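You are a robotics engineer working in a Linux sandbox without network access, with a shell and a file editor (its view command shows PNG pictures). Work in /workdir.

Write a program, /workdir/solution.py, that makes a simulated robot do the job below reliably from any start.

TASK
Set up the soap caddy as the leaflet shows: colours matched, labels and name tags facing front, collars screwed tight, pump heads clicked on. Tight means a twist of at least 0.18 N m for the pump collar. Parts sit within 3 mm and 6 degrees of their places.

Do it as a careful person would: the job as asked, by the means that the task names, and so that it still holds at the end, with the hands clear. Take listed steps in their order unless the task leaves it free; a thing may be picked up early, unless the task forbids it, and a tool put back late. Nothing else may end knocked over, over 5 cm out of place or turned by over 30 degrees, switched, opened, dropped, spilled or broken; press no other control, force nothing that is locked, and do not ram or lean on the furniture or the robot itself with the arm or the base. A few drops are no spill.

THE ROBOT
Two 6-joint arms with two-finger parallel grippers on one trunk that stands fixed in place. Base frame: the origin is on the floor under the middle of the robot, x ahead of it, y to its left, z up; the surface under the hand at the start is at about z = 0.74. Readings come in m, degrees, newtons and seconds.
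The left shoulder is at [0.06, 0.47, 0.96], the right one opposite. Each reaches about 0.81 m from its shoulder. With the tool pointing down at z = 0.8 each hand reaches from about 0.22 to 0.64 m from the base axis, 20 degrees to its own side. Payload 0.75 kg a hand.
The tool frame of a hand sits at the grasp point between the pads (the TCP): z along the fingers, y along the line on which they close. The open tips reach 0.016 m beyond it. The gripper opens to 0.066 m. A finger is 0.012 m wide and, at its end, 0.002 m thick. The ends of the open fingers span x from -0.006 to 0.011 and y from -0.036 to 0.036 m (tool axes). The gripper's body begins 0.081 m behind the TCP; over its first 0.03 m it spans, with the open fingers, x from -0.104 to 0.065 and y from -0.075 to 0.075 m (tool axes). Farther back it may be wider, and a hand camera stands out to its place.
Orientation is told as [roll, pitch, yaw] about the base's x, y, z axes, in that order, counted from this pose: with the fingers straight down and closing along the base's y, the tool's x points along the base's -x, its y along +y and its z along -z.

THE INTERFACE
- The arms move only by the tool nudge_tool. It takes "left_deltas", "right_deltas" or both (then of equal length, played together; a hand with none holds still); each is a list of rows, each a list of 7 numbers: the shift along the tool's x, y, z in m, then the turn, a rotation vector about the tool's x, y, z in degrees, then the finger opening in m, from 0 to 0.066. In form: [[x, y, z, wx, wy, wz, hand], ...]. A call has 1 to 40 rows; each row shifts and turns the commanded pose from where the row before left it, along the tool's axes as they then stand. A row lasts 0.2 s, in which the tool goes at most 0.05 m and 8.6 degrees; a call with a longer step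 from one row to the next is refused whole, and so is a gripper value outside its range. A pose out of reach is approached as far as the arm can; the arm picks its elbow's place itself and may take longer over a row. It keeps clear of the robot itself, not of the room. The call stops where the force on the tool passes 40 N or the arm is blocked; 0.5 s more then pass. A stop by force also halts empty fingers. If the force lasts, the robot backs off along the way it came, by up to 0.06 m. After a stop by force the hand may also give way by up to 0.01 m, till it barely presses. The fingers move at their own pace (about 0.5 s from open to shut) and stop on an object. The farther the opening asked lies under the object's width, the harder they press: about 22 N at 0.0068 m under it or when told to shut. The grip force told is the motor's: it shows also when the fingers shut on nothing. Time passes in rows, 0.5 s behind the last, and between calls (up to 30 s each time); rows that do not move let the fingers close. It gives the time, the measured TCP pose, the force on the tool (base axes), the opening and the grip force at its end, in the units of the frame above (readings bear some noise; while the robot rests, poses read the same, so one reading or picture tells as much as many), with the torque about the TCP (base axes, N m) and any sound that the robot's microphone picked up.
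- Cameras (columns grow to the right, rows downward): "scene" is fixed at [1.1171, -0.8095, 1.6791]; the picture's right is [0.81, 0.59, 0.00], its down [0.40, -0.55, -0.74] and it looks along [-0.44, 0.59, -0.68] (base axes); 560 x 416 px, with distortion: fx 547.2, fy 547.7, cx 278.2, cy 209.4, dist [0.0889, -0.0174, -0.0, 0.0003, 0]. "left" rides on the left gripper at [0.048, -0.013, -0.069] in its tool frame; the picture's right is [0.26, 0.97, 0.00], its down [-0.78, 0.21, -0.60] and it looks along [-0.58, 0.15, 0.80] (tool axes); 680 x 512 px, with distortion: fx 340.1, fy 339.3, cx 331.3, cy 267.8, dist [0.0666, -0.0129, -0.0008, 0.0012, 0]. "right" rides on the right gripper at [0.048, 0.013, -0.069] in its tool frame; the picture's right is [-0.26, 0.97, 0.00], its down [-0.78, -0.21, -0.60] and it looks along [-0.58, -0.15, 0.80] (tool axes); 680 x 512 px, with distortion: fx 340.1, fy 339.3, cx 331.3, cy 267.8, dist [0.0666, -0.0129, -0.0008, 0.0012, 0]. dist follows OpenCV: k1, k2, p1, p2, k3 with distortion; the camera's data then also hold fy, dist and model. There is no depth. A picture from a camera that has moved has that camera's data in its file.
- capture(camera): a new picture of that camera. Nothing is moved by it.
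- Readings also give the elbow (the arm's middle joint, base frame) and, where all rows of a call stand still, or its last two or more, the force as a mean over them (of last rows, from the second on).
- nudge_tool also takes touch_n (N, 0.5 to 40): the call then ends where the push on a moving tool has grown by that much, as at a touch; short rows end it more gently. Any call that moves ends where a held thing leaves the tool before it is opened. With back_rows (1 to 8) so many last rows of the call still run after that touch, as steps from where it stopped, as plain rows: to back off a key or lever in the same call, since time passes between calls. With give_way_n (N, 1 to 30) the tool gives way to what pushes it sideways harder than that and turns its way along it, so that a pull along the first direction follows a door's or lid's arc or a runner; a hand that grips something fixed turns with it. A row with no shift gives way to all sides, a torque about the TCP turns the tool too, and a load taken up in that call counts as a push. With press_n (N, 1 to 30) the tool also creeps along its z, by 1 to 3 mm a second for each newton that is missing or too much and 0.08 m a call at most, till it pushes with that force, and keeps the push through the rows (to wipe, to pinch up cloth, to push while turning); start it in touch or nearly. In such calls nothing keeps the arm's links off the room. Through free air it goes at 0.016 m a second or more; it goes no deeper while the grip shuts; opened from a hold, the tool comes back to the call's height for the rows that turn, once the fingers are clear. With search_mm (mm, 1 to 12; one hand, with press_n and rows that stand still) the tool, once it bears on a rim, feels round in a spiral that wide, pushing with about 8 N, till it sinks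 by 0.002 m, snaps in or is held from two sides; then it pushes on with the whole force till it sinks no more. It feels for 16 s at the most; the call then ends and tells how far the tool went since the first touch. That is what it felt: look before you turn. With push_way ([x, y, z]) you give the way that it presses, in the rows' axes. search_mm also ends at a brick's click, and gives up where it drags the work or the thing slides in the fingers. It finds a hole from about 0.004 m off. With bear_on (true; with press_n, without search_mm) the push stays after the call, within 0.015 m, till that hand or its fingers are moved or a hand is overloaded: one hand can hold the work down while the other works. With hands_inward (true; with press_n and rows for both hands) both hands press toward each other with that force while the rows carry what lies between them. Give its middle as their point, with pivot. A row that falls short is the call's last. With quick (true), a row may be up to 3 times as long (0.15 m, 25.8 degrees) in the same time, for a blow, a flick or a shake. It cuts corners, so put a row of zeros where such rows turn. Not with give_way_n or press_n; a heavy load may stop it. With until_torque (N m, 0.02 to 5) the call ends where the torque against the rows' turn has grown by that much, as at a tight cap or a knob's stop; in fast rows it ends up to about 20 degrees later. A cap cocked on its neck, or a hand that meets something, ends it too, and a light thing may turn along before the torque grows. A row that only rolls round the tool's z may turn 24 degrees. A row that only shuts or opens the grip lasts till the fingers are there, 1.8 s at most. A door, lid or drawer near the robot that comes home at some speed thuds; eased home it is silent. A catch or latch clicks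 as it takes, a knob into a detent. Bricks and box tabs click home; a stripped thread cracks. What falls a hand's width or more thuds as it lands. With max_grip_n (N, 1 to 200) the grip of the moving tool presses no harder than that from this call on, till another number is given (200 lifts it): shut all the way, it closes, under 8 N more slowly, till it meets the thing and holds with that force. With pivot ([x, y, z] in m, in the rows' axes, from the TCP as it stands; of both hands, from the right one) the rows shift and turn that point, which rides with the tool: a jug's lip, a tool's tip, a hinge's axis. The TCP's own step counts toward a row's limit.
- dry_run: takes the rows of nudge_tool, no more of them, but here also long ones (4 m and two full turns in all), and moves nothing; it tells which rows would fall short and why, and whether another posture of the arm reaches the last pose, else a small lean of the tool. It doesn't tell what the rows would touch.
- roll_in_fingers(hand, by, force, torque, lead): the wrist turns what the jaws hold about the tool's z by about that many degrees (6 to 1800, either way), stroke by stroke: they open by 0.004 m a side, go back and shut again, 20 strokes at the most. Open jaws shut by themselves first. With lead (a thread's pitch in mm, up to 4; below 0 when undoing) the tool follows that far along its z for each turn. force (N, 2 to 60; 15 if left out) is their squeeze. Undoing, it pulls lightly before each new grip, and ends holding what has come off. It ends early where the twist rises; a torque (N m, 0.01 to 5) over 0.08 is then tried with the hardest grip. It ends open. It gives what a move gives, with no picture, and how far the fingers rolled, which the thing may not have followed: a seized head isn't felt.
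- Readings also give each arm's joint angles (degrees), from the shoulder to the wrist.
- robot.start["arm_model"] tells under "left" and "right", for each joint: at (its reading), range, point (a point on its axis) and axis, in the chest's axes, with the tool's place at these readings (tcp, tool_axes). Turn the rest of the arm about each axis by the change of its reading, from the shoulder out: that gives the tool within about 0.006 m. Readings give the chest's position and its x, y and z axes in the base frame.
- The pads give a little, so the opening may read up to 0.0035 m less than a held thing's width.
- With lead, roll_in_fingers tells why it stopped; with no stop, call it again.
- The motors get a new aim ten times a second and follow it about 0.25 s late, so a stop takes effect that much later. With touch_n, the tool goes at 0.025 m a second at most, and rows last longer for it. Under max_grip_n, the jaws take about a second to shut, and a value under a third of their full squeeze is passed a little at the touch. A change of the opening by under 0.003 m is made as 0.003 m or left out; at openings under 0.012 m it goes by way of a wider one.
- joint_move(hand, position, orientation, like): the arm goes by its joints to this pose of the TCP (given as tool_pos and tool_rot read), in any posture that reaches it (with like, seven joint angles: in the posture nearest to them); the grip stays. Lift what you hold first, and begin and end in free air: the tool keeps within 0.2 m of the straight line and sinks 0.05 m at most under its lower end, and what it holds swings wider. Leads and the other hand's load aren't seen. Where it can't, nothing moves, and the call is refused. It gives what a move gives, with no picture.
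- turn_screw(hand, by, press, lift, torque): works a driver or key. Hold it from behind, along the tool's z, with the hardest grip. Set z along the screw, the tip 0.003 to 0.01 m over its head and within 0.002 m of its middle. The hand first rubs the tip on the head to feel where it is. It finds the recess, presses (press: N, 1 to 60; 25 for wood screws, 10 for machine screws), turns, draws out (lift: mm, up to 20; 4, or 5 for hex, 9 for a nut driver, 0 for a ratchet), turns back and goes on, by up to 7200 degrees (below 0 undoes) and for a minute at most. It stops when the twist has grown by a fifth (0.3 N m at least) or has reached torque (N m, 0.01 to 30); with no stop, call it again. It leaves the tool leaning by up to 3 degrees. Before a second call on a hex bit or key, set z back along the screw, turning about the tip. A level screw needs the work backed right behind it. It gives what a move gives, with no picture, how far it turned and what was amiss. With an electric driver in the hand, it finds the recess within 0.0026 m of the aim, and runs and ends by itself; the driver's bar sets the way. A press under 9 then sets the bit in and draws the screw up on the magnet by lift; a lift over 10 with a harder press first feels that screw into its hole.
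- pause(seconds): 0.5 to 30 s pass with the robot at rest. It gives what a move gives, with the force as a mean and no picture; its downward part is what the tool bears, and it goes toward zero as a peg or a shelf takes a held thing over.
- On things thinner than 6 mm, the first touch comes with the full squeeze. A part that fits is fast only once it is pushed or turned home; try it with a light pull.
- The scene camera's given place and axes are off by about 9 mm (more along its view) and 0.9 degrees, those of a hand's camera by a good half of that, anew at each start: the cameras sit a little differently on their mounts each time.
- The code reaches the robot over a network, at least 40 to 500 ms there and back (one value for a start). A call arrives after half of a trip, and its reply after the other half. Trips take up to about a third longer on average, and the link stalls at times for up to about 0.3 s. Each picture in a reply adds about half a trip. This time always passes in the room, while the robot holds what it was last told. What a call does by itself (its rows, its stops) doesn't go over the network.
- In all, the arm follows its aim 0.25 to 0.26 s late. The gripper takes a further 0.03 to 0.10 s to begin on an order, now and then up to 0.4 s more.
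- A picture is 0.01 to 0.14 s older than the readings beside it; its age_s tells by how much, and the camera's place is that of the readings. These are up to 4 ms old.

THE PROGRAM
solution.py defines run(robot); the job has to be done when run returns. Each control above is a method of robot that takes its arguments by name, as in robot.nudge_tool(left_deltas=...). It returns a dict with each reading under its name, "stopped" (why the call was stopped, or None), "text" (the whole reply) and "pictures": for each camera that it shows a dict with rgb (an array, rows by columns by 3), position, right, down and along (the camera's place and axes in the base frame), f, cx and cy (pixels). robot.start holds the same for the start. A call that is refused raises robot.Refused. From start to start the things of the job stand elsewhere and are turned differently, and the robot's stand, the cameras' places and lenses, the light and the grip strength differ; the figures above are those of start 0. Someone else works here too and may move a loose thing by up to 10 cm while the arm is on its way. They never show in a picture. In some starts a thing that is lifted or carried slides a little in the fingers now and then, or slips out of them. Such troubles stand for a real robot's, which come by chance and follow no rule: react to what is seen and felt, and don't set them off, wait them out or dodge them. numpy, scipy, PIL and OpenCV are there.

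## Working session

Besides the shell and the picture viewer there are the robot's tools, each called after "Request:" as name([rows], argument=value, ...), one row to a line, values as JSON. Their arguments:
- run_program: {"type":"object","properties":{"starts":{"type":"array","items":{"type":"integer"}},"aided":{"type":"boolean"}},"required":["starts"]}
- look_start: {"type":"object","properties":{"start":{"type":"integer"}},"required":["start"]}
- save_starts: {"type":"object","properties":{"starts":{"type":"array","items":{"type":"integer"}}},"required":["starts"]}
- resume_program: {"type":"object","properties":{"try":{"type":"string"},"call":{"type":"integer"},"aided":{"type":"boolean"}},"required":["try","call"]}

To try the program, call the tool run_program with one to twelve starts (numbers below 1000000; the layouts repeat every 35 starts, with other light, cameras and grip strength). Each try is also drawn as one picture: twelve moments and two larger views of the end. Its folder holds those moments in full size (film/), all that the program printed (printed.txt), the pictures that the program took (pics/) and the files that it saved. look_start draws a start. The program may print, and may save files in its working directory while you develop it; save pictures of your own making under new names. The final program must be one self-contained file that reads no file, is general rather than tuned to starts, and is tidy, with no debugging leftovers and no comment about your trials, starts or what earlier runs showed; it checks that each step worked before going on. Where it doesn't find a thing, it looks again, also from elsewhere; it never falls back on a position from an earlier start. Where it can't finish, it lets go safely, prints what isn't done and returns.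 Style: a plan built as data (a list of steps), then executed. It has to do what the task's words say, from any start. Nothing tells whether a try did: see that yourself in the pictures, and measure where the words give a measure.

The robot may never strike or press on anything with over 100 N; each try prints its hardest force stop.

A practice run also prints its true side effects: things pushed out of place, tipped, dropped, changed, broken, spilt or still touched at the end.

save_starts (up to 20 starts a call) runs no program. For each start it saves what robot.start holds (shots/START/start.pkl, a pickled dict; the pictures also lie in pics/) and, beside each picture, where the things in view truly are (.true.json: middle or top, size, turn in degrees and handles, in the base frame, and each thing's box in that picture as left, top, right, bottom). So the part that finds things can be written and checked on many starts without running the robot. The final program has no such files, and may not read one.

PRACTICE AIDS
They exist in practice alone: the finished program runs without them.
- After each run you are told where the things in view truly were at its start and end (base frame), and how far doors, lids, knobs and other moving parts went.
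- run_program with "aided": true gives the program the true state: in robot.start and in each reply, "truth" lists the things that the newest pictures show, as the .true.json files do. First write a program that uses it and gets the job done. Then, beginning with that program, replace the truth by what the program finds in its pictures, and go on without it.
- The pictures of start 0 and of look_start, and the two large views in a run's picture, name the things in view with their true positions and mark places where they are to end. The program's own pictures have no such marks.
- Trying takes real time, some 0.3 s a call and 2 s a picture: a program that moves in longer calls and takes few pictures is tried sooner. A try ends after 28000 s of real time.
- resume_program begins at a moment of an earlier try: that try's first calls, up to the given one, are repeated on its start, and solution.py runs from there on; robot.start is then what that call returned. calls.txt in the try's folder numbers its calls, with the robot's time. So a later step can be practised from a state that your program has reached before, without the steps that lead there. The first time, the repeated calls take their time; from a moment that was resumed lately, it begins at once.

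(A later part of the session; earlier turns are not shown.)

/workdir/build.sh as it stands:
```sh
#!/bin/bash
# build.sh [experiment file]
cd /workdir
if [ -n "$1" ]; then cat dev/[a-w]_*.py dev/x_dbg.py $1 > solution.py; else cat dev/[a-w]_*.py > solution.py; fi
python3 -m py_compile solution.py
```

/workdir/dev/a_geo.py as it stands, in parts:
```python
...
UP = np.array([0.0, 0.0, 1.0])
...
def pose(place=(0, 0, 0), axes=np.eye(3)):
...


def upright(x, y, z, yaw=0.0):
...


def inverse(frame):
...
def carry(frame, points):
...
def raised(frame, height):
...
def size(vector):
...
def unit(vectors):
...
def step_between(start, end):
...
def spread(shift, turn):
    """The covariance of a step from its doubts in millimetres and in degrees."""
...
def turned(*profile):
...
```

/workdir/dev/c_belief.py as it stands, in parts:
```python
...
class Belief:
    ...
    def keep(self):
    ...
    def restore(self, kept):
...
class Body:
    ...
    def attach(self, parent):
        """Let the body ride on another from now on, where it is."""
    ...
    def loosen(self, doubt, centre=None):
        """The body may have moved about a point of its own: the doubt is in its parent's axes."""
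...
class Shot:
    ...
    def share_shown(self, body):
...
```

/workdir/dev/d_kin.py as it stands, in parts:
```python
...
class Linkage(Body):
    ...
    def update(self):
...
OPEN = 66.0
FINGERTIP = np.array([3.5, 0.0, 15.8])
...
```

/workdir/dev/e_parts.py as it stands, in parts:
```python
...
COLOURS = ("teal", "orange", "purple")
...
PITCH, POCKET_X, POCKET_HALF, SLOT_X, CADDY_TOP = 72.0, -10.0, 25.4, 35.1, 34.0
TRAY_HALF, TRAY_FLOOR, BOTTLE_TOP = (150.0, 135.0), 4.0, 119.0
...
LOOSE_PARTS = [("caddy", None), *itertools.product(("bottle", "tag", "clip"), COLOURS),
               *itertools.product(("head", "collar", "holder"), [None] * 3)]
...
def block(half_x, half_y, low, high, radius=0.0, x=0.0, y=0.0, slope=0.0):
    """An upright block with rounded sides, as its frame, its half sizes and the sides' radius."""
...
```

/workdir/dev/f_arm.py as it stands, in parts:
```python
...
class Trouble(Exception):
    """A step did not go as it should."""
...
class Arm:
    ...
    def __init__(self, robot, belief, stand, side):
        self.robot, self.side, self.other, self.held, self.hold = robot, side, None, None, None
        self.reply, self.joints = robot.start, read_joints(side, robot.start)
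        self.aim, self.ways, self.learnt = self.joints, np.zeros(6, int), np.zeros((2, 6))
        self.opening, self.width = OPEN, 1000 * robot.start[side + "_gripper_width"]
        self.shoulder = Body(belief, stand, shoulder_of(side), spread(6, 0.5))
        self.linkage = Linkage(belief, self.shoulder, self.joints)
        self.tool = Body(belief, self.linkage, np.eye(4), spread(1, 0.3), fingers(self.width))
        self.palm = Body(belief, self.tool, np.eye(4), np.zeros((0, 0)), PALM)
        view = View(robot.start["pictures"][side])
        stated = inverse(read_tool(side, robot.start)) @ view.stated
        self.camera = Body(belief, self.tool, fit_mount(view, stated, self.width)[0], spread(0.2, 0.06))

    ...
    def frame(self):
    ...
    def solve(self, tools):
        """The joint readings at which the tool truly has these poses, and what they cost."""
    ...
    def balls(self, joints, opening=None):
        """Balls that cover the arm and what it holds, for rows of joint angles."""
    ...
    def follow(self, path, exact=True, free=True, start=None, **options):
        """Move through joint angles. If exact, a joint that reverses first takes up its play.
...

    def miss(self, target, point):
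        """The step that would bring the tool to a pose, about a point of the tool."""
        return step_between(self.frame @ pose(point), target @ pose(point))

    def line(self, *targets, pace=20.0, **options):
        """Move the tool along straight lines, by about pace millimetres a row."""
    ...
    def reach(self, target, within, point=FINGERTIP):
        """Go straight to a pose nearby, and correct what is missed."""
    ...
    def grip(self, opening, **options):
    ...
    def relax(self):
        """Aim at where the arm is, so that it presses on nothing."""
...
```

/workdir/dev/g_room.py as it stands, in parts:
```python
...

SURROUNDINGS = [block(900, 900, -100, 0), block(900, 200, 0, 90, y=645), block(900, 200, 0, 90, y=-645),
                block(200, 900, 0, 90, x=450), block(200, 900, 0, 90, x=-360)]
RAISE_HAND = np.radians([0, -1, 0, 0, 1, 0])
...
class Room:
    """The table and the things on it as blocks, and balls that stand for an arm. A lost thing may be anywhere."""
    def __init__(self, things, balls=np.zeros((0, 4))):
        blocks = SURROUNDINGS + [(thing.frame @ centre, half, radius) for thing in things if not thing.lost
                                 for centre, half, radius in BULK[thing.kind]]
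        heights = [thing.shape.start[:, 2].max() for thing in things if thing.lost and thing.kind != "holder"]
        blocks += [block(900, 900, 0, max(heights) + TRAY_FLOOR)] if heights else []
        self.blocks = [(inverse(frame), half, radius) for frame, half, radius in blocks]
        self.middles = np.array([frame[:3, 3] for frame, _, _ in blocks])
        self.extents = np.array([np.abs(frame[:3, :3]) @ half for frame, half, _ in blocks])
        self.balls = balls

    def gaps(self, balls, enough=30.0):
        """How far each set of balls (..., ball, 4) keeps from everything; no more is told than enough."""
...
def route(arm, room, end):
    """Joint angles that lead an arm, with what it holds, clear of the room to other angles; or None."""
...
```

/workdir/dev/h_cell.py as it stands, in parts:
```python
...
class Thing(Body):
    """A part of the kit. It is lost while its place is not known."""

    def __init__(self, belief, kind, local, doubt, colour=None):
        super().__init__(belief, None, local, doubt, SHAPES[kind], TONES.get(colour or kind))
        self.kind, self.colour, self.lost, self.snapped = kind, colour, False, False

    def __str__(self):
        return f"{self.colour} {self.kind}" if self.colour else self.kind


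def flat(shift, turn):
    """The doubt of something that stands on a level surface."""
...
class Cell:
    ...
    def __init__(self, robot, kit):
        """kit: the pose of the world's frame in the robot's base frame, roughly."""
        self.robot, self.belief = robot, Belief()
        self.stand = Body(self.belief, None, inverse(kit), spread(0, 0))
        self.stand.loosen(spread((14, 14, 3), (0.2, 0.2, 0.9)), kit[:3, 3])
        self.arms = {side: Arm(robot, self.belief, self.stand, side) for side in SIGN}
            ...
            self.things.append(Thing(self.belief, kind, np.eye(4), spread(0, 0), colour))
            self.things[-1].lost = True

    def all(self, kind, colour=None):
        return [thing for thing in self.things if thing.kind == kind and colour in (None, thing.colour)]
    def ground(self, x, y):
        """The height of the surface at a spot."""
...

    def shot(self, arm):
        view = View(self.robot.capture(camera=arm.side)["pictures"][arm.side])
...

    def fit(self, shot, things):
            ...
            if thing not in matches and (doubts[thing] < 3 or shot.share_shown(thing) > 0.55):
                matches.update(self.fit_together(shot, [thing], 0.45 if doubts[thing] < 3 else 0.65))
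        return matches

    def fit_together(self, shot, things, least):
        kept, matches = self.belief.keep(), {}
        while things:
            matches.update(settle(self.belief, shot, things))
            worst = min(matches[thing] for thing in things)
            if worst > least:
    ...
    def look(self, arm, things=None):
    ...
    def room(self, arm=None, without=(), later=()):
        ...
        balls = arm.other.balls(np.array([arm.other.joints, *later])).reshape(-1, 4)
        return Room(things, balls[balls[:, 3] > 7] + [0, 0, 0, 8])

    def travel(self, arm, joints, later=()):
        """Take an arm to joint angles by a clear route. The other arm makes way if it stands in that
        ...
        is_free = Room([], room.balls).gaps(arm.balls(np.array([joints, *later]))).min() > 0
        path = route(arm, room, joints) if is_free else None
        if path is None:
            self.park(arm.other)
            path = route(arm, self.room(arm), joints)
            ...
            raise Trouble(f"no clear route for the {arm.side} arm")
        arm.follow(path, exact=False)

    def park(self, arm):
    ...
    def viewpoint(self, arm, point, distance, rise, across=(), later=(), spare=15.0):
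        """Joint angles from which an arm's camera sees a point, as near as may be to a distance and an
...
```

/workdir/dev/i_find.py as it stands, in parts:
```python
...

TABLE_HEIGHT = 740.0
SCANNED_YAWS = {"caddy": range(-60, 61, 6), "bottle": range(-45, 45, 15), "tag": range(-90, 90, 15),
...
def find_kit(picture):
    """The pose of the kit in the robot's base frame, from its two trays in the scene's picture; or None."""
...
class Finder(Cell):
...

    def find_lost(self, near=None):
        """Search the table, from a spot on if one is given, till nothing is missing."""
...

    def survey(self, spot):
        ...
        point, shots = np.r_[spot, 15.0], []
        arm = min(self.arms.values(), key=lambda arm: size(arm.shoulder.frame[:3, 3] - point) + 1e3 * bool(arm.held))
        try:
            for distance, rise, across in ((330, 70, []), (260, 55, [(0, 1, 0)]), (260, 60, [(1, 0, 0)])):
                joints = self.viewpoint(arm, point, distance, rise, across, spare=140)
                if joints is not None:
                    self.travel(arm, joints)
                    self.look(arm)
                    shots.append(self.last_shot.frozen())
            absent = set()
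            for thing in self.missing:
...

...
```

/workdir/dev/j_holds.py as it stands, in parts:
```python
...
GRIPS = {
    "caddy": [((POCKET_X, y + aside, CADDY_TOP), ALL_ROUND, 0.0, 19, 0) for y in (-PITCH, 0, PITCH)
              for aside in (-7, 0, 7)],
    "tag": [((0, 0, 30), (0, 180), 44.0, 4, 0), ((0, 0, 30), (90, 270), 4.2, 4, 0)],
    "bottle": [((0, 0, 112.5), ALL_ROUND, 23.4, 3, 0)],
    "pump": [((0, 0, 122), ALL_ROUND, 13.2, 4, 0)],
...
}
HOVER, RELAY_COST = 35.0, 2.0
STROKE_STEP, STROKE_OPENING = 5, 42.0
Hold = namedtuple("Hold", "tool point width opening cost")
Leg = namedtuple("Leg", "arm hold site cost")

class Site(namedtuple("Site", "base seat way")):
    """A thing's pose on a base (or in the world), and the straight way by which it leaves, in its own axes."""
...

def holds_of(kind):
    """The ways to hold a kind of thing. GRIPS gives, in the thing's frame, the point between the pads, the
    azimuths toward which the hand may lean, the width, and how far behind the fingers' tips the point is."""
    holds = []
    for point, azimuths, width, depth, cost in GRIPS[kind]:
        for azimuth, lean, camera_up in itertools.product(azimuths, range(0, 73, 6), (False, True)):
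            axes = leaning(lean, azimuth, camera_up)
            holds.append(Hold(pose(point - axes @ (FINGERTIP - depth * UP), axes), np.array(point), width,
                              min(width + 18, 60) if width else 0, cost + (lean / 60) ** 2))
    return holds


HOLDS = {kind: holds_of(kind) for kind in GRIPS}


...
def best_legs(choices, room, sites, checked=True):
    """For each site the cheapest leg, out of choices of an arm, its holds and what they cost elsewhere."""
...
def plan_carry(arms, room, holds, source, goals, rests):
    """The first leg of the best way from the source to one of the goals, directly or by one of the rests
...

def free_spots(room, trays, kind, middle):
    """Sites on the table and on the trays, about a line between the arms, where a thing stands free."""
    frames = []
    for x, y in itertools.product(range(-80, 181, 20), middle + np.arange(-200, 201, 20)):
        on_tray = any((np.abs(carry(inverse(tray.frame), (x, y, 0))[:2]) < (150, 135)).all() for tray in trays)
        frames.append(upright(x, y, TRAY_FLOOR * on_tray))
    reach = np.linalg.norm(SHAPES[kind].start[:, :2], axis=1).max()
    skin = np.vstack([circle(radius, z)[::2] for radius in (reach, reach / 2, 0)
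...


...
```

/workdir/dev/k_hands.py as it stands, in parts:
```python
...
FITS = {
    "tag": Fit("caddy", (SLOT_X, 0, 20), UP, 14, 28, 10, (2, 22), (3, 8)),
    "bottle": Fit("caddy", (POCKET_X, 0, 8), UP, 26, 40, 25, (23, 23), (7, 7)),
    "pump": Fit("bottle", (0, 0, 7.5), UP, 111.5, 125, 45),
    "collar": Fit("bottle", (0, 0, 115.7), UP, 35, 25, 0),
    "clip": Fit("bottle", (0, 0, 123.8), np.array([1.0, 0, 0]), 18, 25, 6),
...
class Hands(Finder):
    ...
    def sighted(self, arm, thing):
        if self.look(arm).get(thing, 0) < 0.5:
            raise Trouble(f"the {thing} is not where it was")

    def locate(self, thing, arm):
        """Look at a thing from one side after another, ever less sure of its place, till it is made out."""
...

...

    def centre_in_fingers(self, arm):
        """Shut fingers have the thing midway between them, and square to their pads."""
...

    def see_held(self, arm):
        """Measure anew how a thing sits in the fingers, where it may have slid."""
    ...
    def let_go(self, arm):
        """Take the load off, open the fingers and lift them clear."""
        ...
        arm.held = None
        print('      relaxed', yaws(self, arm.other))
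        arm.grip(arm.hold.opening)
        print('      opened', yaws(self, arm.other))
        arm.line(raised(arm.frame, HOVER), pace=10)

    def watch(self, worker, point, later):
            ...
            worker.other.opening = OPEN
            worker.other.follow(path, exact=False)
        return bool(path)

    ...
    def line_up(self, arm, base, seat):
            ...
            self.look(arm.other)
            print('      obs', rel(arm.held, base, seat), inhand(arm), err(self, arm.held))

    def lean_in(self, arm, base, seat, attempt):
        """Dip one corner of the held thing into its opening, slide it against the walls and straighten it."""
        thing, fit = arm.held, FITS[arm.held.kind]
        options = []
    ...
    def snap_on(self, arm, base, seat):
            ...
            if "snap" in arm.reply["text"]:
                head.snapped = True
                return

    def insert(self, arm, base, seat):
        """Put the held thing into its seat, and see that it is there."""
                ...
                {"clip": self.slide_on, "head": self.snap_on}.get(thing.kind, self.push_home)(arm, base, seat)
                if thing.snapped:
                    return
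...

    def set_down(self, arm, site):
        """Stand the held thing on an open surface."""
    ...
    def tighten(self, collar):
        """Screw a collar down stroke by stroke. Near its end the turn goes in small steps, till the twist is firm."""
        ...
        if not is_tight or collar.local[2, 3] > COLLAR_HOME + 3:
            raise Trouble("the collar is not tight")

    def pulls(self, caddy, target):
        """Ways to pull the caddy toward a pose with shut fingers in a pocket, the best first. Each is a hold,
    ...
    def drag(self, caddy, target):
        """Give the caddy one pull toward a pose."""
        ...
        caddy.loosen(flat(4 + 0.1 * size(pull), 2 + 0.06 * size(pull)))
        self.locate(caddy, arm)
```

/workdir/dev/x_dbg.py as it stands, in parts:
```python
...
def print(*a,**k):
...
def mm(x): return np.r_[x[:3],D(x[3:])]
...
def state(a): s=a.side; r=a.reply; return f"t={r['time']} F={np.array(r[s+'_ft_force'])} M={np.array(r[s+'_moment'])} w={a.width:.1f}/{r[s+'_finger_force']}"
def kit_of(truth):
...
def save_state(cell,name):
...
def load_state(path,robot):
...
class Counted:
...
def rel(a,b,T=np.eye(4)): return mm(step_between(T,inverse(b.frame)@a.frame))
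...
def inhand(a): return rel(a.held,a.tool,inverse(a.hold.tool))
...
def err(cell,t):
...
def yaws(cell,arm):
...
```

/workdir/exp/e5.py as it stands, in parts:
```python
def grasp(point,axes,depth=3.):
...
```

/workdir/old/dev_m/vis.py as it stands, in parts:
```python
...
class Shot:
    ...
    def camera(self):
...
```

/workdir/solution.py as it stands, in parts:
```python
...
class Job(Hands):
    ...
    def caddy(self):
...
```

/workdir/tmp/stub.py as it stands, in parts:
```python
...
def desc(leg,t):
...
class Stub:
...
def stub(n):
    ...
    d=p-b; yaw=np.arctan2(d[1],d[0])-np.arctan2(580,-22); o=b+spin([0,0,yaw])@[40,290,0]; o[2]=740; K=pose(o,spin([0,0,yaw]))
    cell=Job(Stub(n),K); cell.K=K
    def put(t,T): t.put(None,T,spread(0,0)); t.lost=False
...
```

View /workdir/tmp/a.png

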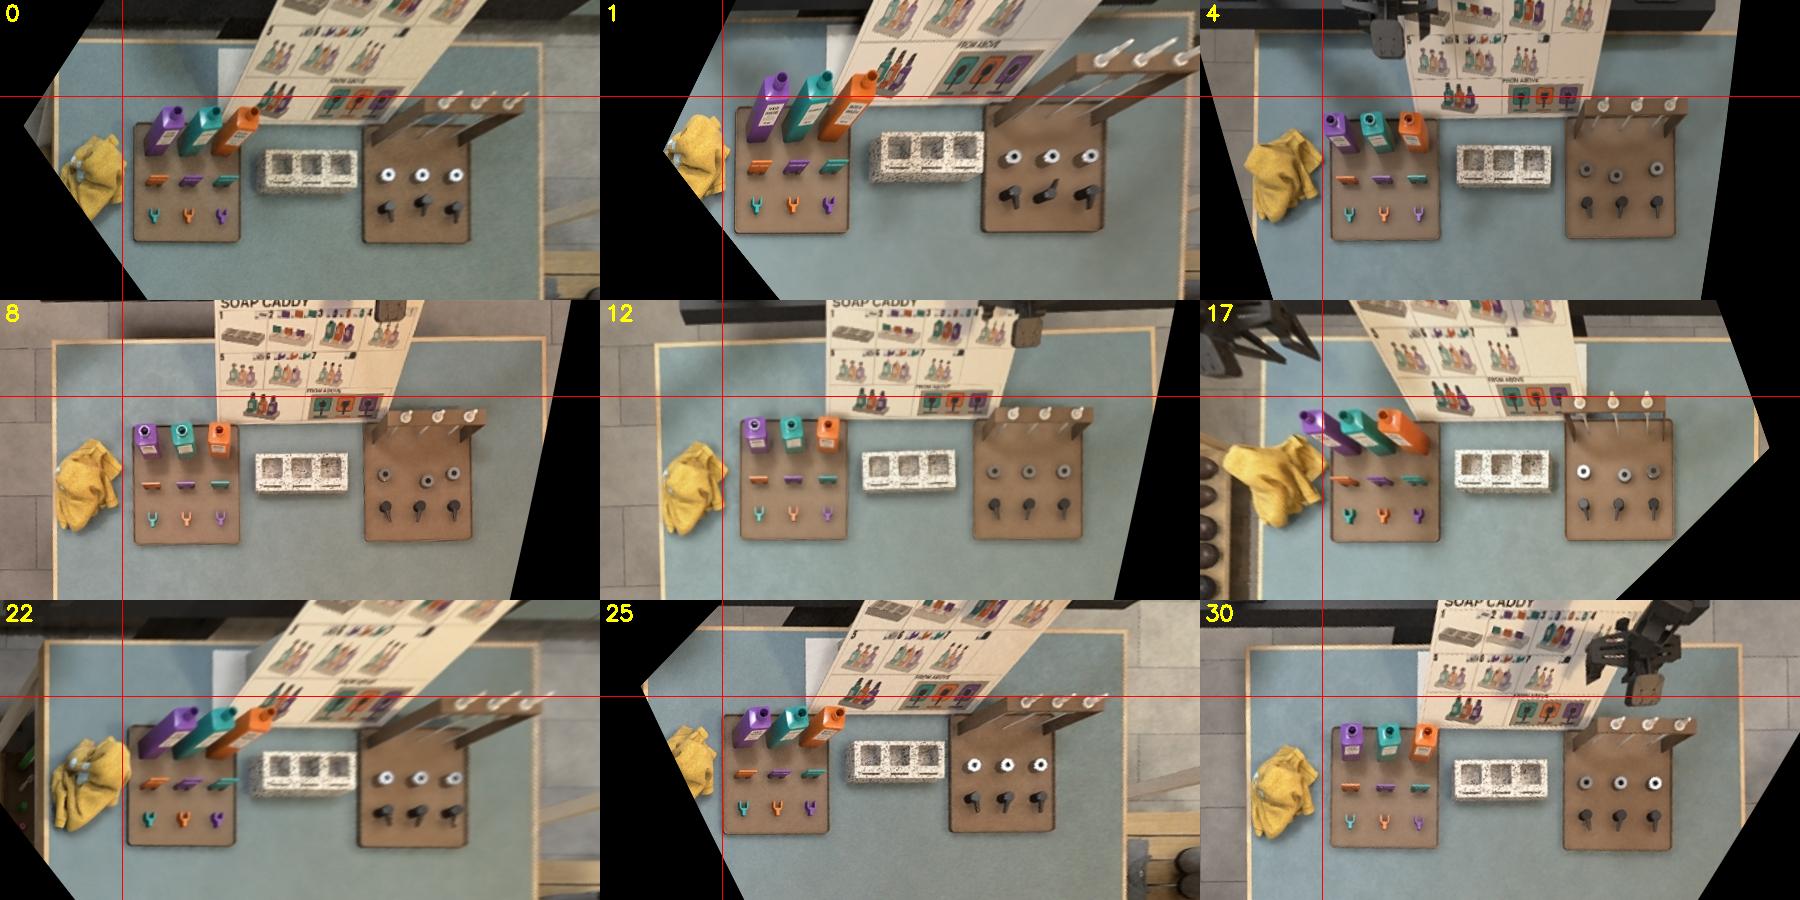

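```bash
cd /workdir && cp -r dev dev_bak1 && python3 - <<'E'
import re
def sub(f,a,b,n=1):
    s=open(f).read(); assert a in s,(f,a); open(f,'w').write(s.replace(a,b,n))
# room
sub('dev/g_room.py','''SURROUNDINGS = [block(900, 900, -100, 0), block(900, 200, 0, 90, y=645), block(900, 200, 0, 90, y=-645),
                block(200, 900, 0, 90, x=450), block(200, 900, 0, 90, x=-360)]''','''SURROUNDINGS = [block(900, 900, -100, 0), block(900, 200, 0, 65, y=645), block(900, 200, 0, 65, y=-645),
                block(200, 900, 0, 65, x=450), block(200, 900, 0, 65, x=-440)]''')
sub('dev/g_room.py','''        heights = [thing.shape.start[:, 2].max() for thing in things if thing.lost and thing.kind != "holder"]
        blocks += [block(900, 900, 0, max(heights) + TRAY_FLOOR)] if heights else []
''','''        lost = [thing for thing in things if thing.lost and thing.kind != "holder"]
        heights = [thing.shape.start[:, 2].max() + (TRAY_FLOOR if thing.lost else thing.frame[2, 3])
                   for thing in things if thing in lost or any(map(thing.rides_on, lost))]
        blocks += [block(900, 900, 0, max(heights))] if heights else []
''')
# arm
sub('dev/f_arm.py','''        self.robot, self.side, self.other, self.held, self.hold = robot, side, None, None, None
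''','''        self.robot, self.side = robot, side
        self.other = self.held = self.hold = self.free_spot = None
''')
sub('dev/f_arm.py','''    def miss(self, target, point):''','''    def fly(self, path):
        """Follow a route through free air, and remember where it ends as a spot to come back to."""
        self.free_spot = None
        self.follow(path, exact=False)
        self.free_spot = carry(self.frame, FINGERTIP)

    def back_out(self):
        """Draw the hand back to where it came from, or else lift it."""
        shift = 30 * UP if self.free_spot is None else self.free_spot - carry(self.frame, FINGERTIP)
        if size(shift) > 3:
            self.line(pose(shift) @ self.frame, pace=8, free=False)

    def miss(self, target, point):''')
# cell
sub('dev/h_cell.py','''    """A part of the kit. It is lost while its place is not known."""''','''    """A part of the kit. It is lost while its place is not known, and missed by pictures that should show it."""''')
sub('dev/h_cell.py','''        self.kind, self.colour, self.lost, self.snapped = kind, colour, False, False
''','''        self.kind, self.colour, self.missed = kind, colour, 0
        self.lost = self.is_fast = False
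''')
sub('dev/h_cell.py','''                matches.update(self.fit_together(shot, [thing], 0.45 if doubts[thing] < 3 else 0.65))
        return matches
''','''                matches.update(self.fit_together(shot, [thing], 0.45 if doubts[thing] < 3 else 0.65))
        for thing, match in matches.items():
            if match > 0.5:
                thing.missed = 0
            elif match < 0.3 and (thing.kind, thing.colour) in LOOSE_PARTS and shot.share_shown(thing) > 0.6:
                thing.missed += 1
        return matches
''')
sub('dev/h_cell.py','''        return Room(things, balls[balls[:, 3] > 7] + [0, 0, 0, 8])
''','''        tips = np.r_[carry(arm.other.frame, FINGERTIP), 25]
        return Room(things, np.vstack([balls[balls[:, 3] > 7], tips]) + [0, 0, 0, 8])
''')
sub('dev/h_cell.py','''        path = route(arm, room, joints) if is_free else None
        if path is None:
''','''        path = route(arm, room, joints) if is_free or arm.other.held else None
        if path is None and not arm.other.held:
''')
sub('dev/h_cell.py','''arm")
        arm.follow(path, exact=False)''','''arm")
        arm.fly(path)''')
sub('dev/h_cell.py','''way")
        arm.follow(path, exact=False)''','''way")
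        arm.fly(path)''')
# holds
sub('dev/j_holds.py','''HOVER, RELAY_COST = 35.0, 2.0''','''HOVER, APPROACH, RELAY_COST, PASS_COST = 35.0, 60.0, 2.0, 3.5''')
sub('dev/j_holds.py','''Leg = namedtuple("Leg", "arm hold site cost")''','''Leg = namedtuple("Leg", "arm hold site cost passes", defaults=((),))''')
sub('dev/j_holds.py','''def holds_of(kind):
    """The ways to hold a kind of thing. GRIPS gives, in the thing's frame, the point between the pads, the
    azimuths toward which the hand may lean, the width, and how far behind the fingers' tips the point is."""
    holds = []
    for point, azimuths, width, depth, cost in GRIPS[kind]:
        for azimuth, lean, camera_up in itertools.product(azimuths, range(0, 73, 6), (False, True)):
            axes = leaning(lean, azimuth, camera_up)
            holds.append(Hold(pose(point - axes @ (FINGERTIP - depth * UP), axes), np.array(point), width,
                              min(width + 18, 60) if width else 0, cost + (lean / 60) ** 2))
    return holds


HOLDS = {kind: holds_of(kind) for kind in GRIPS}
''','''def hold_at(point, axes, width, depth, cost):
    """A hold in a thing's frame: the point between the pads lies at a depth behind the fingers' tips."""
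    return Hold(pose(point - axes @ (FINGERTIP - depth * UP), axes), np.array(point), width,
                min(width + 18, 60) if width else 0, cost)


HOLDS = {kind: [hold_at(point, leaning(lean, azimuth, camera_up), width, depth, cost + (lean / 60) ** 2)
                for point, azimuths, width, depth, cost in grips
                for azimuth, lean, camera_up in itertools.product(azimuths, range(0, 73, 6), (False, True))]
         for kind, grips in GRIPS.items()}
PASSING_HOLDS = [hold_at((0, 0, 18) - axes[:, 2] * (0, 14, 10), axes, 4.2, 4, 0)
                 for axes in (leaning(lean, 90, False) for lean in range(90, 271, 30))]
''')
sub('dev/j_holds.py','''def free_spots(room, trays, kind, middle):
    """Sites on the table and on the trays, about a line between the arms, where a thing stands free."""
    frames = []
    for x, y in itertools.product(range(-80, 181, 20), middle + np.arange(-200, 201, 20)):
        on_tray = any((np.abs(carry(inverse(tray.frame), (x, y, 0))[:2]) < (150, 135)).all() for tray in trays)
        frames.append(upright(x, y, TRAY_FLOOR * on_tray))
''','''def plan_passes(arms, room, source, goal):
    """The leg on which a tag goes from hand to hand in the air, the hands far apart, till it is in a hold
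    that reaches the goal."""
    first, last = best_legs([(arm, HOLDS["tag"], 0) for arm in arms], room, [source, goal])
    if not (first.arm and last.arm):
        return Leg(None, None, goal, np.inf)

    def crowding(holds):
        ways = np.array([hold.tool[:3, 2] for hold in (first.hold, *holds, last.hold)])
        return (ways[1:] * ways[:-1]).sum(1).max()

    others = min(itertools.product(PASSING_HOLDS, repeat=1 if first.arm is last.arm else 2), key=crowding)
    return Leg(first.arm, first.hold, goal, first.cost + last.cost + PASS_COST, (*others, last.hold))


def plan_meeting(giver, room, hold):
    """The joint angles at which an arm best offers what it has, for the other arm to take with a hold; or None."""
    taker, chance, count = giver.other, np.random.default_rng(0), 6000
    middle = (giver.shoulder.frame[1, 3] + taker.shoulder.frame[1, 3]) / 2
    frames = np.tile(np.eye(4), (count, 1, 1))
    frames[:, :3, :3] = Rotation.from_quat(chance.normal(size=(count, 4))).as_matrix()
    frames[:, :3, 3] = chance.uniform((-30, middle - 60, 130), (60, middle + 60, 230), (count, 3))
    (giving, costs), (taking, more) = [
        arm.solve(frames[:, None] @ np.array([tool, tool @ pose(-APPROACH * UP)]))
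        for arm, tool in ((giver, inverse(giver.held.local)), (taker, hold.tool))]
    costs = costs.max(1) + more.max(1) + 0.05 * ((giving[:, 0] - giver.joints) ** 2).sum(1)
    costs += 2 * (np.ptp(giving, axis=1).max(1) + np.ptp(taking, axis=1).max(1))
    for k in np.argsort(costs)[:np.isfinite(costs).sum()]:
        hands = giver.balls(giving[k], giver.hold.opening), taker.balls(taking[k], hold.opening)
        if room.gaps(np.array(hands)).min() > 20 and Room([], hands[0][0]).gaps(hands[1]).min() > 0:
            return giving[k, 0]
    return None


def free_spots(room, kind, frames):
    """Sites at those of the frames where a thing stands free, however it is turned."""
''')
# hands
sub('dev/k_hands.py','''        if self.look(arm).get(thing, 0) < 0.5:
            raise''','''        if self.look(arm).get(thing, 0) < 0.5:
            thing.missed = DOUBTFUL
            raise''')
s=open('dev/k_hands.py').read()
a=s.index('    def locate(self, thing, arm):'); b=s.index('    def centre_in_fingers')
s=s[:a]+'''    def grasp(self, arm, thing, hold, way):
        """Come to a thing from a way off, in the world's axes, and shut the fingers on it."""
        arm.opening = hold.opening
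        self.travel(arm, arm.solve(pose(way) @ thing.frame @ hold.tool)[0], [arm.solve(thing.frame @ hold.tool)[0]])
        self.sighted(arm, thing)
        arm.line(pose(12 * unit(way)) @ thing.frame @ hold.tool)
        self.sighted(arm, thing)
        arm.reach(thing.frame @ hold.tool, 1.2)
        self.look(arm)
        arm.grip(0)
        if abs(arm.width + 1 - hold.width) > 2.5:
            thing.missed = DOUBTFUL
            raise Trouble(f"the fingers did not get a proper hold of the {thing}")
        thing.attach(arm.tool)
        arm.held, arm.hold = thing, hold
        self.centre_in_fingers(arm)

    def take(self, arm, thing, hold):
        """Grip a thing and lift it out of where it stands."""
        self.grasp(arm, thing, hold, HOVER * UP)
        start = arm.frame
        arm.free_spot = carry(raised(start, FITS[thing.kind].lift), FINGERTIP)
        arm.line(raised(start, 12), pace=6, free=False)
        arm.line(raised(start, FITS[thing.kind].lift), pace=15, free=False)
        self.see_held(arm)

    def hand_over(self, giver, hold):
        """Pass what an arm holds to the other arm."""
        thing, joints = giver.held, plan_meeting(giver, self.room(), hold)
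        if joints is None:
            raise Trouble(f"the {thing} cannot be passed from hand to hand")
        self.travel(giver, joints)
        self.see_held(giver)
        self.grasp(giver.other, thing, hold, -APPROACH * (thing.frame @ hold.tool)[:3, 2])
        print('      passed', state(giver), state(giver.other))
        giver.held, giver.free_spot = None, carry(giver.frame, FINGERTIP - APPROACH * UP)
        giver.grip(giver.hold.opening)
        giver.back_out()
        self.see_held(giver.other)

'''+s[b:]
s=s.replace('worker.other.follow(path, exact=False)','worker.other.fly(path)').replace('head.snapped = True','head.is_fast = True').replace('if thing.snapped:','if thing.is_fast:')
s=s.replace('''        print('      relaxed', yaws(self, arm.other))
''','').replace('''        print('      opened', yaws(self, arm.other))
''','')
s=s.replace('''            raise Trouble("the collar is not tight")
''','''            raise Trouble("the collar is not tight")
        collar.is_fast = True
''').replace('self.locate(caddy, arm)','self.locate(caddy)')
s=s.replace('''            print('      obs', rel(arm.held, base, seat), inhand(arm), err(self, arm.held))
''','''            print('      obs', rel(arm.held, base, seat), inhand(arm), err(self, arm.held))
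        if base.missed or self.caddy.missed >= DOUBTFUL:
            base.missed = self.caddy.missed = DOUBTFUL
            raise Trouble(f"the {base} is not where it was")
''')
open('dev/k_hands.py','w').write(s)
sub('dev/h_cell.py','''            self.things[-1].lost = True
''','''            self.things[-1].lost = True
        self.caddy, = self.all("caddy")
''')
sub('dev/h_cell.py','''    def shot(self, arm):''','''    def spots(self, xs, ys):
        return [upright(x, y, self.ground(x, y)) for x in xs for y in ys]

    def shot(self, arm):''')
# finder
sub('dev/i_find.py','TABLE_HEIGHT = 740.0','TABLE_HEIGHT, DOUBTFUL = 740.0, 2')
sub('dev/i_find.py','''    def find_lost(self, near=None):''','''    def nearest_arm(self, point):
        """The arm to look at a point with: a free one if there is one."""
        return min(self.arms.values(), key=lambda arm: size(arm.shoulder.frame[:3, 3] - point) + 1e3 * bool(arm.held))

    def locate(self, thing):
        """Look at a thing from one side after another, ever less sure of its place; then search for it."""
        middle, sights = carry(thing.frame, thing.shape.middle), []
        arm = self.nearest_arm(middle)
        for attempt, arm in enumerate((arm, arm, arm.other)):
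            joints = self.viewpoint(arm, middle, 130 + thing.shape.radius, 60, sights[-1:], spare=thing.shape.radius)
            if joints is not None and not arm.held:
                arm.opening = OPEN
                self.travel(arm, joints)
                if self.look(arm).get(thing, 0) > 0.6:
                    return
                sights.append(middle - arm.camera.frame[:3, 3])
                thing.loosen(flat(3 * (attempt + 1), 4 * (attempt + 1)))
        thing.lost, thing.missed = True, 0
        self.find_lost(middle[:2])

    def review(self):
        """Make sure of the things that pictures have cast doubt on."""
        for thing in self.things:
            if thing.missed >= DOUBTFUL and not thing.lost and not any(arm.held is thing for arm in self.arms.values()):
                print('   review', thing)
                self.locate(thing)
        self.find_lost()

    def find_lost(self, near=None):''')
sub('dev/i_find.py','''        arm = min(self.arms.values(), key=lambda arm: size(arm.shoulder.frame[:3, 3] - point) + 1e3 * bool(arm.held))
        try:''','''        arm = self.nearest_arm(point)
        try:''')
sub('dev/i_find.py','''                if joints is not None:
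                    self.travel(arm, joints)
                    self.look(arm)
                    shots''','''                if joints is not None:
                    arm.opening = 0.0 if arm.held else OPEN
                    self.travel(arm, joints)
                    self.look(arm)
                    shots''')
E
cat > dev/m_job.py <<'E'


# ---------------------------------------------------------------------- the job

ROUND_PARTS = ("pump", "collar")
CADDY_SPOTS = [upright(x, y, 0) for x, ys in ((-43, (-37, -18, 0, 18, 37)), (-15, (-30, 0, 30)), (15, (0,))) for y in ys]
UNDOABLE = 100.0


class Job(Hands):
    """Where each part belongs, and getting it there."""

    def places(self, kind, colour):
        """The sites at which a part of a kind is in its place at the station of a colour."""
        fit = FITS[kind]
        base, = self.all(fit.base, None if fit.base == "caddy" else colour)
        station = pose((0, PITCH * (COLOURS.index(colour) - 1) * (base is self.caddy), 0))
        return [Site(base, station @ upright(*fit.seat, yaw), (fit.entry + 12) * fit.way)
                for yaw in (range(0, 360, 30) if kind in ROUND_PARTS else [0])]

    def occupant(self, kind, colour):
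        place = self.places(kind, colour)[0]
        return next((thing for thing in self.all(kind) if thing.parent is place.base and not thing.lost
                     and size(thing.local[:3, 3] - place.seat[:3, 3]) < 16), None)

    def part_for(self, kind, colour):
        """The part for a station: the one of its colour, or one that is there, in a hand or still loose."""
        held = [arm.held for arm in self.arms.values() if arm.held and arm.held.kind == kind]
        loose = sorted((thing for thing in self.all(kind) if thing.parent is None), key=lambda thing: thing.frame[1, 3])
        return next(filter(None, [*self.all(kind, colour), self.occupant(kind, colour), *held, *loose]))

    def rests(self, thing, room):
        """Where a thing can be put down on its way: in the empty places of its kind, or on free ground."""
        sites = [site for colour in COLOURS if thing.kind in ("tag", "bottle", "pump", "clip")
                 and not self.occupant(thing.kind, colour) for site in self.places(thing.kind, colour)]
        if thing.kind not in ("tag", "pump"):
            middle = self.stand.frame[1, 3]
            sites += free_spots(room, thing.kind, self.spots(range(-80, 181, 20), middle + np.arange(-200, 201, 20)))
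        return sites

    def first_leg(self, thing, goals):
        room = self.room(without=[thing])
        source = Site(None, thing.frame, FITS[thing.kind].lift * UP)
        legs = [plan_carry(self.arms.values(), room, HOLDS[thing.kind], source, goals, lambda: self.rests(thing, room))]
        if thing.kind == "tag":
            legs.append(plan_passes(self.arms.values(), room, source, goals[0]))
        return min(legs, key=lambda leg: leg.cost)

    def leg_in_hand(self, arm, goals):
        """The best way on for a thing that is in a hand already: to a goal, else to a rest."""
        thing, room = arm.held, self.room()
        hold = arm.hold._replace(tool=inverse(thing.local))
        leg = min(best_legs([(arm, [hold], 0)], room, goals), key=lambda leg: leg.cost)
        if leg.arm is None and thing.kind == "tag":
            return plan_passes(self.arms.values(), room, Leg(arm, hold, None, 0), goals[0])
        return leg if leg.arm else min(best_legs([(arm, [hold], 0)], room, self.rests(thing, room)) + [leg],
                                       key=lambda leg: leg.cost)

    def deposit(self, arm, site):
        """Leave the held thing at a site."""
        thing = arm.held
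        if site.base is None:
            return self.set_down(arm, site)
        self.insert(arm, site.base, site.seat)
        self.let_go(arm)
        self.caddy.loosen(flat(0.3, 0.2))
        thing.put(site.base, site.seat.copy(), flat(0.3, 0.5) if thing.kind != "pump" else spread((1, 1, 0.2), (0.7, 0.7, 0)))
        if thing.kind in ("clip", "head"):
            thing.loosen(flat(1.5 if thing.kind == "clip" else 0, 4))
        self.sighted(arm, thing)
        print('   seated', rel(thing, site.base, site.seat), err(self, thing), self.robot.calls, yaws(self, arm))

    def bring(self, thing, goals):
        """Bring a thing to one of the goals, by way of rests or of the other hand if need be."""
        for _ in range(4):
            holder = next((arm for arm in self.arms.values() if arm.held is thing), None)
            leg = self.leg_in_hand(holder, goals) if holder else self.first_leg(thing, goals)
            if leg.arm is None:
                break
            arm = leg.arm
            print('==', thing, desc(leg, thing), leg.site.frame[:3, 3], 'passes', len(leg.passes))
            if not holder:
                self.take(arm, thing, leg.hold)
            for hold in leg.passes:
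                self.hand_over(arm, hold)
                arm = arm.other
            self.deposit(arm, leg.site)
            if any(leg.site is goal for goal in goals):
                return
        raise Trouble(f"the {thing} cannot be brought to its place")

    def rehearse(self, carries, spot, later):
        """What it would cost to do carries with the caddy at a spot; what can wait counts for a tenth."""
        kept, total = self.belief.keep(), 0.0
        self.caddy.local = spot
        for carry_now, weight in [*zip(carries, itertools.repeat(1.0)), *zip(later, itertools.repeat(0.1))]:
            thing, goals = self.part_for(*carry_now), self.places(*carry_now)
            total += weight * min(self.first_leg(thing, goals).cost, UNDOABLE)
            thing.put(goals[0].base, goals[0].seat, spread(0, 0))
        self.belief.restore(kept)
        return total

    def find_parts(self):
        """Find every part; the tags' holders are under the tags."""
        for arm in self.arms.values():
            arm.relax()
        self.find_lost()
        for holder, tag in zip(self.all("holder"), self.all("tag")):
            holder.local, holder.lost = tag.frame.copy(), False

    def clear_way(self, colour):
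        """If a bottle keeps the hands from a tag, stand that bottle behind the tray."""
        tag, = self.all("tag", colour)
        bottle = min(self.all("bottle"), key=lambda bottle: size((bottle.frame - tag.frame)[:2, 3]))
        hindered, free = [best_legs([(arm, HOLDS["tag"], 0) for arm in self.arms.values()], self.room(without=[tag, *gone]),
                                    [Site(None, tag.frame, FITS["tag"].lift * UP)])[0].cost for gone in ([], [bottle])]
        if hindered > free + 0.7 or any(arm.held is bottle for arm in self.arms.values()):
            sites = free_spots(self.room(without=[bottle]), "bottle", self.spots([-170], range(-400, -279, 30)))
            self.bring(bottle, [site for site in sites if site.frame[0, 0] > 0.99])

    def arrange_caddy(self, carries, later=()):
        """Draw the caddy to where the arms can best do the carries, unless it stands well enough."""
        costs = [self.rehearse(carries, spot, later) for spot in CADDY_SPOTS]
        target = CADDY_SPOTS[np.argmin(costs)]
        print('   spots', np.array(costs))
        for _ in range(7):
            miss, cost = step_between(self.caddy.frame, target), self.rehearse(carries, self.caddy.frame, later)
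            print('   caddy miss', mm(miss), round(cost, 1))
            if size(miss[:2]) + 100 * abs(miss[5]) < 4 or (abs(np.degrees(miss[5])) < 3 and cost < 1.15 * min(costs) + 2):
                return
            self.drag(self.caddy, target)
        raise Trouble("the caddy does not come to where it is needed")

    def put(self, kind, colour):
        """Put a part in its place at the station of a colour."""
        thing, goals = self.part_for(kind, colour), self.places(kind, colour)
        if thing is self.occupant(kind, colour) and (thing.is_fast or kind != "head"):
            return
        if kind == "tag" and not thing.parent and self.first_leg(thing, goals).arm is None:
            self.arrange_caddy([(kind, colour)])
        self.bring(thing, goals)

    def screw(self, colour):
        self.tighten(self.occupant("collar", colour))

    def recover(self):
        """After trouble: note what has dropped, open empty fingers and draw the hands back."""
        for arm in self.arms.values():
            if arm.held and arm.width < 0.4 * arm.hold.width:
                dropped, arm.held = arm.held, None
                dropped.attach(None)
                dropped.missed = DOUBTFUL
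            arm.relax()
            if not arm.held and not arm.opening and arm.width > 1:
                arm.grip(min(arm.width + 16, OPEN))
            arm.back_out()

    def attempt(self, step):
        """Do a step, with further tries after trouble. Returns None, or what went wrong in the end."""
        trouble = None
        for _ in range(4):
            try:
                if trouble:
                    self.recover()
                if step.action is not Job.find_parts:
                    self.review()
                return step.action(self, *step.arguments)
            except (Trouble, self.robot.Refused) as error:
                trouble = str(error)
                print('TROUBLE', step.text, ':', trouble, self.robot.calls)
        return trouble

    def withdraw(self):
        """Put down whatever is still held, and take the hands away."""
        for arm in self.arms.values():
            self.park(arm)


Step = namedtuple("Step", "text action arguments")
CARRIES = {kind: [(kind, colour) for colour in COLOURS[::way]]
           for kind, way in (("tag", -1), ("bottle", -1), ("pump", 1), ("collar", 1), ("clip", -1), ("head", 1))}
AFTER_TAGS = [each for kind in CARRIES if kind != "tag" for each in CARRIES[kind]]


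def putting(kind):
    return [Step(f"put the {kind} in its place at the {colour} station", Job.put, (kind, colour))
            for kind, colour in CARRIES[kind]]


PLAN = [
    Step("find the parts", Job.find_parts, ()),
    *[Step(f"clear the way to the {colour} tag", Job.clear_way, (colour,)) for colour in COLOURS],
    Step("draw the caddy within reach for the tags", Job.arrange_caddy, (CARRIES["tag"], AFTER_TAGS)),
    *putting("tag"),
    Step("draw the caddy within reach for the rest", Job.arrange_caddy, (AFTER_TAGS,)),
    *putting("bottle"),
    *putting("pump"),
    *[step for put in putting("collar") for step in (
        put, Step(f"screw the {put.arguments[1]} bottle's collar tight", Job.screw, put.arguments[1:]))],
    *putting("clip"),
    *putting("head"),
    Step("take the hands away", Job.withdraw, ()),
]
E
python3 - <<'E'
def sub(f,a,b,n=1):
    s=open(f).read(); assert a in s,(f,a); open(f,'w').write(s.replace(a,b,n))
sub('/workdir/dev/j_holds.py','''def plan_passes(arms, room, source, goal):
    """The leg on which a tag goes from hand to hand in the air, the hands far apart, till it is in a hold
    that reaches the goal."""
    first, last = best_legs([(arm, HOLDS["tag"], 0) for arm in arms], room, [source, goal])
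    if not (first.arm and last.arm):
        return Leg(None, None, goal, np.inf)
''','''def easiest(arms, room, kind, site):
    return best_legs([(arm, HOLDS[kind], 0) for arm in arms], room, [site])[0]


def plan_passes(first, last):
    """The leg on which a tag goes from one leg's arm and hold to another's, from hand to hand in the air."""
    if not (first.arm and last.arm):
        return Leg(None, None, last.site, np.inf)
''')
sub('/workdir/dev/j_holds.py','Leg(first.arm, first.hold, goal, first.cost','Leg(first.arm, first.hold, last.site, first.cost')
f='/workdir/dev/m_job.py'
sub(f,'legs.append(plan_passes(self.arms.values(), room, source, goals[0]))','legs.append(plan_passes(*[easiest(self.arms.values(), room, "tag", site) for site in (source, goals[0])]))')
sub(f,'plan_passes(self.arms.values(), room, Leg(arm, hold, None, 0), goals[0])','plan_passes(Leg(arm, hold, None, 0), easiest(self.arms.values(), room, "tag", goals[0]))')
sub(f,'''        hindered, free = [best_legs([(arm, HOLDS["tag"], 0) for arm in self.arms.values()], self.room(without=[tag, *gone]),
                                    [Site(None, tag.frame, FITS["tag"].lift * UP)])[0].cost for gone in ([], [bottle])]
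''','''        source = Site(None, tag.frame, FITS["tag"].lift * UP)
        hindered, free = [easiest(self.arms.values(), self.room(without=gone), "tag", source).cost
                          for gone in ([tag], [tag, bottle])]
''')
sub('/workdir/tmp/stub.py',"    cell=Job(Stub(n),K)","    cell=Job(Stub(n),K)")
E
cat > tmp/dry7.py <<'E'
from stub import *
import builtins
def plan(cell,carries):
    out=[]
    for kind,c in carries:
        th,goals=cell.part_for(kind,c),cell.places(kind,c); leg=cell.first_leg(th,goals)
        out.append(desc(leg,th)+(f'P{len(leg.passes)}' if leg.passes else '')+(('*' if leg.site.base is None else '+') if leg.arm and not any(leg.site is g for g in goals) else ''))
        if leg.passes:
            a=leg.arm; a.held,a.hold=th,leg.hold; th.put(a.tool,inverse(leg.hold.tool),spread(0,0))
            for h in leg.passes:
                q=plan_meeting(a,cell.room(),h); out[-1]+='!' if q is None else '.'
                a.held=None; a=a.other; a.held,a.hold=th,h; th.put(a.tool,inverse(h.tool),spread(0,0))
            a.held=None
        th.put(goals[0].base,goals[0].seat.copy(),spread(0,0))
    return ' '.join(out)
for n in map(int,sys.argv[1].split(',')):
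    cell=stub(n); t0=time.time(); moved=[]
    def bring(b,goals):
        leg=cell.first_leg(b,goals); b.local=leg.site.frame; moved.append((str(b),leg.site.frame[:2,3],desc(leg,b)))
    cell.bring=bring
    for c in COLOURS: cell.clear_way(c)
    costs=[cell.rehearse(CARRIES['tag'],s,AFTER_TAGS) for s in CADDY_SPOTS]; cell.caddy.local=CADDY_SPOTS[np.argmin(costs)]
    print(n,cell.K[:2,3].round(),moved,np.round(costs,1),cell.caddy.local[:2,3],plan(cell,CARRIES['tag']))
    costs=[cell.rehearse(AFTER_TAGS,s,()) for s in CADDY_SPOTS]; cell.caddy.local=CADDY_SPOTS[np.argmin(costs)]
    print('    ',np.round(costs),cell.caddy.local[:2,3],plan(cell,AFTER_TAGS),round(time.time()-t0))
E
cd tmp && (python3 dry7.py 8,30,0,1 & python3 dry7.py 31,22,17,7 ; wait)
```

```text
31 [571.  27.] [('orange bottle', array([-170., -280.]), 'r6u:0.0'), ('teal bottle', array([-170., -370.]), 'r0d:0.0')] [111.3  16.6  16.   16.5 111.8 218.6 208.  113.5 341.6] [-43.   0.] r18d:3.8P3... r18u:4.7P3... r24u:4.5P2..
     [ 32.  30.  30.  30.  38. 140.  39.  43. 416.] [-43. -18.] r42u:1.3 r30u:0.6 r18u:0.2 l48d:1.6 l36d:0.9 l24d:0.5 l42d:2.9 l30d:0.5 l18d:0.2 r42d:10.9+ r36d:6.9 r30d:0.5 l42d:1.8 l30d:0.5 l18d:0.2 26
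22 [522. 140.] [('orange bottle', array([-170., -280.]), 'r12u:0.1')] [ 13.6  23.8  23.8  41.8  41.9 110.9  15.2  42.   33.5] [-43. -37.] r24d:3.7P3... r0d:3.5P3... r30d:4.2P3...
     [ 22. 125. 126. 307. 308.  37.  39. 308. 220.] [-43. -37.] r66d:2.9 r42u:1.2 r24d:0.5 l24d:0.5 l12u:0.2 l0d:0.1 l18u:0.2 l6u:0.0 l0d:0.0 r48d:10.3+ r42d:3.9+ r42d:1.6 l18d:0.2 l6d:0.0 l6u:0.0 50
17 [516. -77.] [] [ 21.4  21.5  14.1   5.1   5.1  24.   25.5   6.4 122.5] [-43.  18.] r0d:3.3+ r18u:0.2 r0d:0.0
     [210. 209. 112.  15.  11. 212. 210.  18. 214.] [-43.  37.] r24d:0.4 r12u:0.1 r0d:0.0 l48d:1.7 l36d:0.9 l24u:0.4 l42d:1.6 l30d:0.5 l18u:0.2 r36d:1.7 r24d:0.3 r12d:0.1 l42d:2.2 l30d:0.5 l18d:0.2 26
7 [470. -27.] [] [1.2 1.3 1.4 3.3 3.5 1.8 3.2 4.4 5.7] [-43. -37.] r18u:0.3 r6u:0.0 r0d:0.0
     [ 9.  7.  6.  6.  7. 11.  9.  9. 13.] [-43.  18.] r24u:0.4 r12u:0.1 r0d:0.0 l36d:0.9 l24u:0.4 l12u:0.2 l30u:0.6 l18u:0.2 l0d:0.0 r42d:1.9 r18d:0.3 r0d:0.0 l30d:0.8 l18u:0.2 l0d:0.0 14
8 [569.  39.] [('orange bottle', array([-170., -280.]), 'r6u:0.0')] [108.7  15.9  15.8  17.2 110.8 218.4 225.7 114.4 332.5] [-43.   0.] r30d:4.1P3... r18u:4.3P3... r24u:4.5P2..
     [ 26.  29.  30.  38.  28. 136. 215.  56. 325.] [-43. -37.] r42d:1.2 r30d:0.6 r18d:0.2 l48d:1.7 l36d:0.9 l24d:0.5 l30d:5.2* l30d:0.5 l18d:0.2 r42d:10.8+ r42d:1.6 r30d:0.5 l42d:1.7 l30d:0.5 l18d:0.2 29
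30 [517. 146.] [('orange bottle', array([-170., -280.]), 'r12u:0.1')] [13.4 23.6 23.6 41.7 41.9 14.9 15.  41.9 33.2] [-43. -37.] r18u:3.6P3... r0d:3.5P3... r30d:4.1P3...
     [ 22. 124. 126. 307. 308.  36.  38. 308. 219.] [-43. -37.] r66d:3.1 r42u:1.4 r30u:0.5 l24u:0.4 l12u:0.2 l0d:0.1 l12u:0.2 l0d:0.0 l0d:0.0 r48d:10.0+ r42d:4.0+ r42d:1.8 l18d:0.2 l6d:0.0 l6u:0.0 52
0 [520. -15.] [] [  5.1   5.4   5.3   5.7   8.3   7.2   7.6   9.6 117.1] [-43. -37.] r18u:3.3+ r18u:0.3 r6u:0.0
     [ 15.  13.  11.  11.  11.  24.  15.  14. 124.] [-43.  18.] r36d:0.8 r24u:0.3 r6u:0.0 l42d:1.1 l30d:0.6 l18u:0.3 l36d:0.8 l24d:0.3 l6u:0.1 r36d:3.6+ r30d:1.0 r18d:0.2 l36d:1.1 l24d:0.3 l12d:0.1 24
1 [466. 129.] [] [ 7.1 11.7  7.9 21.5 22.9  8.6 12.2 23.1 23.4] [-43. -37.] r18u:2.8+ r18u:2.8+ r18u:0.5
     [  9.  10.  12. 123. 123.  12.  15. 124. 125.] [-43. -37.] r48d:1.4 l30d:0.5 r18u:0.2 l18u:0.3 l6u:0.2 l0d:0.2 l12u:0.1 l0d:0.0 l0d:0.0 r36d:3.0+ r30d:2.8+ r30d:0.6 l12d:0.1 l0d:0.0 l0d:0.0 52
```

```bash
cd /workdir && cat > exp/full.py <<'E'
def run(robot):
    robot=Counted(robot); t=time.process_time(); first=0
    if RESUME:
        first,robot.calls=RESUME[1:]; cell=load_state(RESUME[0],robot)
    else:
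        cell=Job(robot,find_kit(robot.start['pictures']['scene']))
        cell.K=kit_of(robot.start['truth']) if 'truth' in robot.start else np.eye(4)
    robot.truth=robot.start.get('truth',[])
    for k,step in enumerate(PLAN):
        if k<first: continue
        if k>LAST: break
        print('STEP',k,step.text,'call',robot.calls,'t',max(a.reply['time'] for a in cell.arms.values()),'cpu',round(time.process_time()-t))
        trouble=cell.attempt(step)
        if trouble: print('FAILED',step.text,trouble); builtins.print('FAILED',step.text,trouble); return
        save_state(cell,f's{k+1}')
    print('DONE','call',robot.calls,'t',max(a.reply['time'] for a in cell.arms.values()),'cpu',round(time.process_time()-t))
E
cat > mk.sh <<'E'
#!/bin/bash
# mk.sh [run_folder step] : dev build, optionally resuming before a step of an earlier run; LAST=n stops after a step
cd /workdir
if [ -n "$1" ]; then c=$(grep -a "^SAVED s$2 " runs/$1/log.txt | awk '{print $4}'); r="('/workdir/runs/$1/s$2.pkl',$2,$c)"; echo "resume $1 call $c"; else r=None; fi
(echo "RESUME=$r; LAST=${LAST:-99}; $EXTRA"; cat exp/full.py) > tmp/cur.py; ./build.sh tmp/cur.py
E
chmod +x mk.sh && ./mk.sh
```

```text
(no output)
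```

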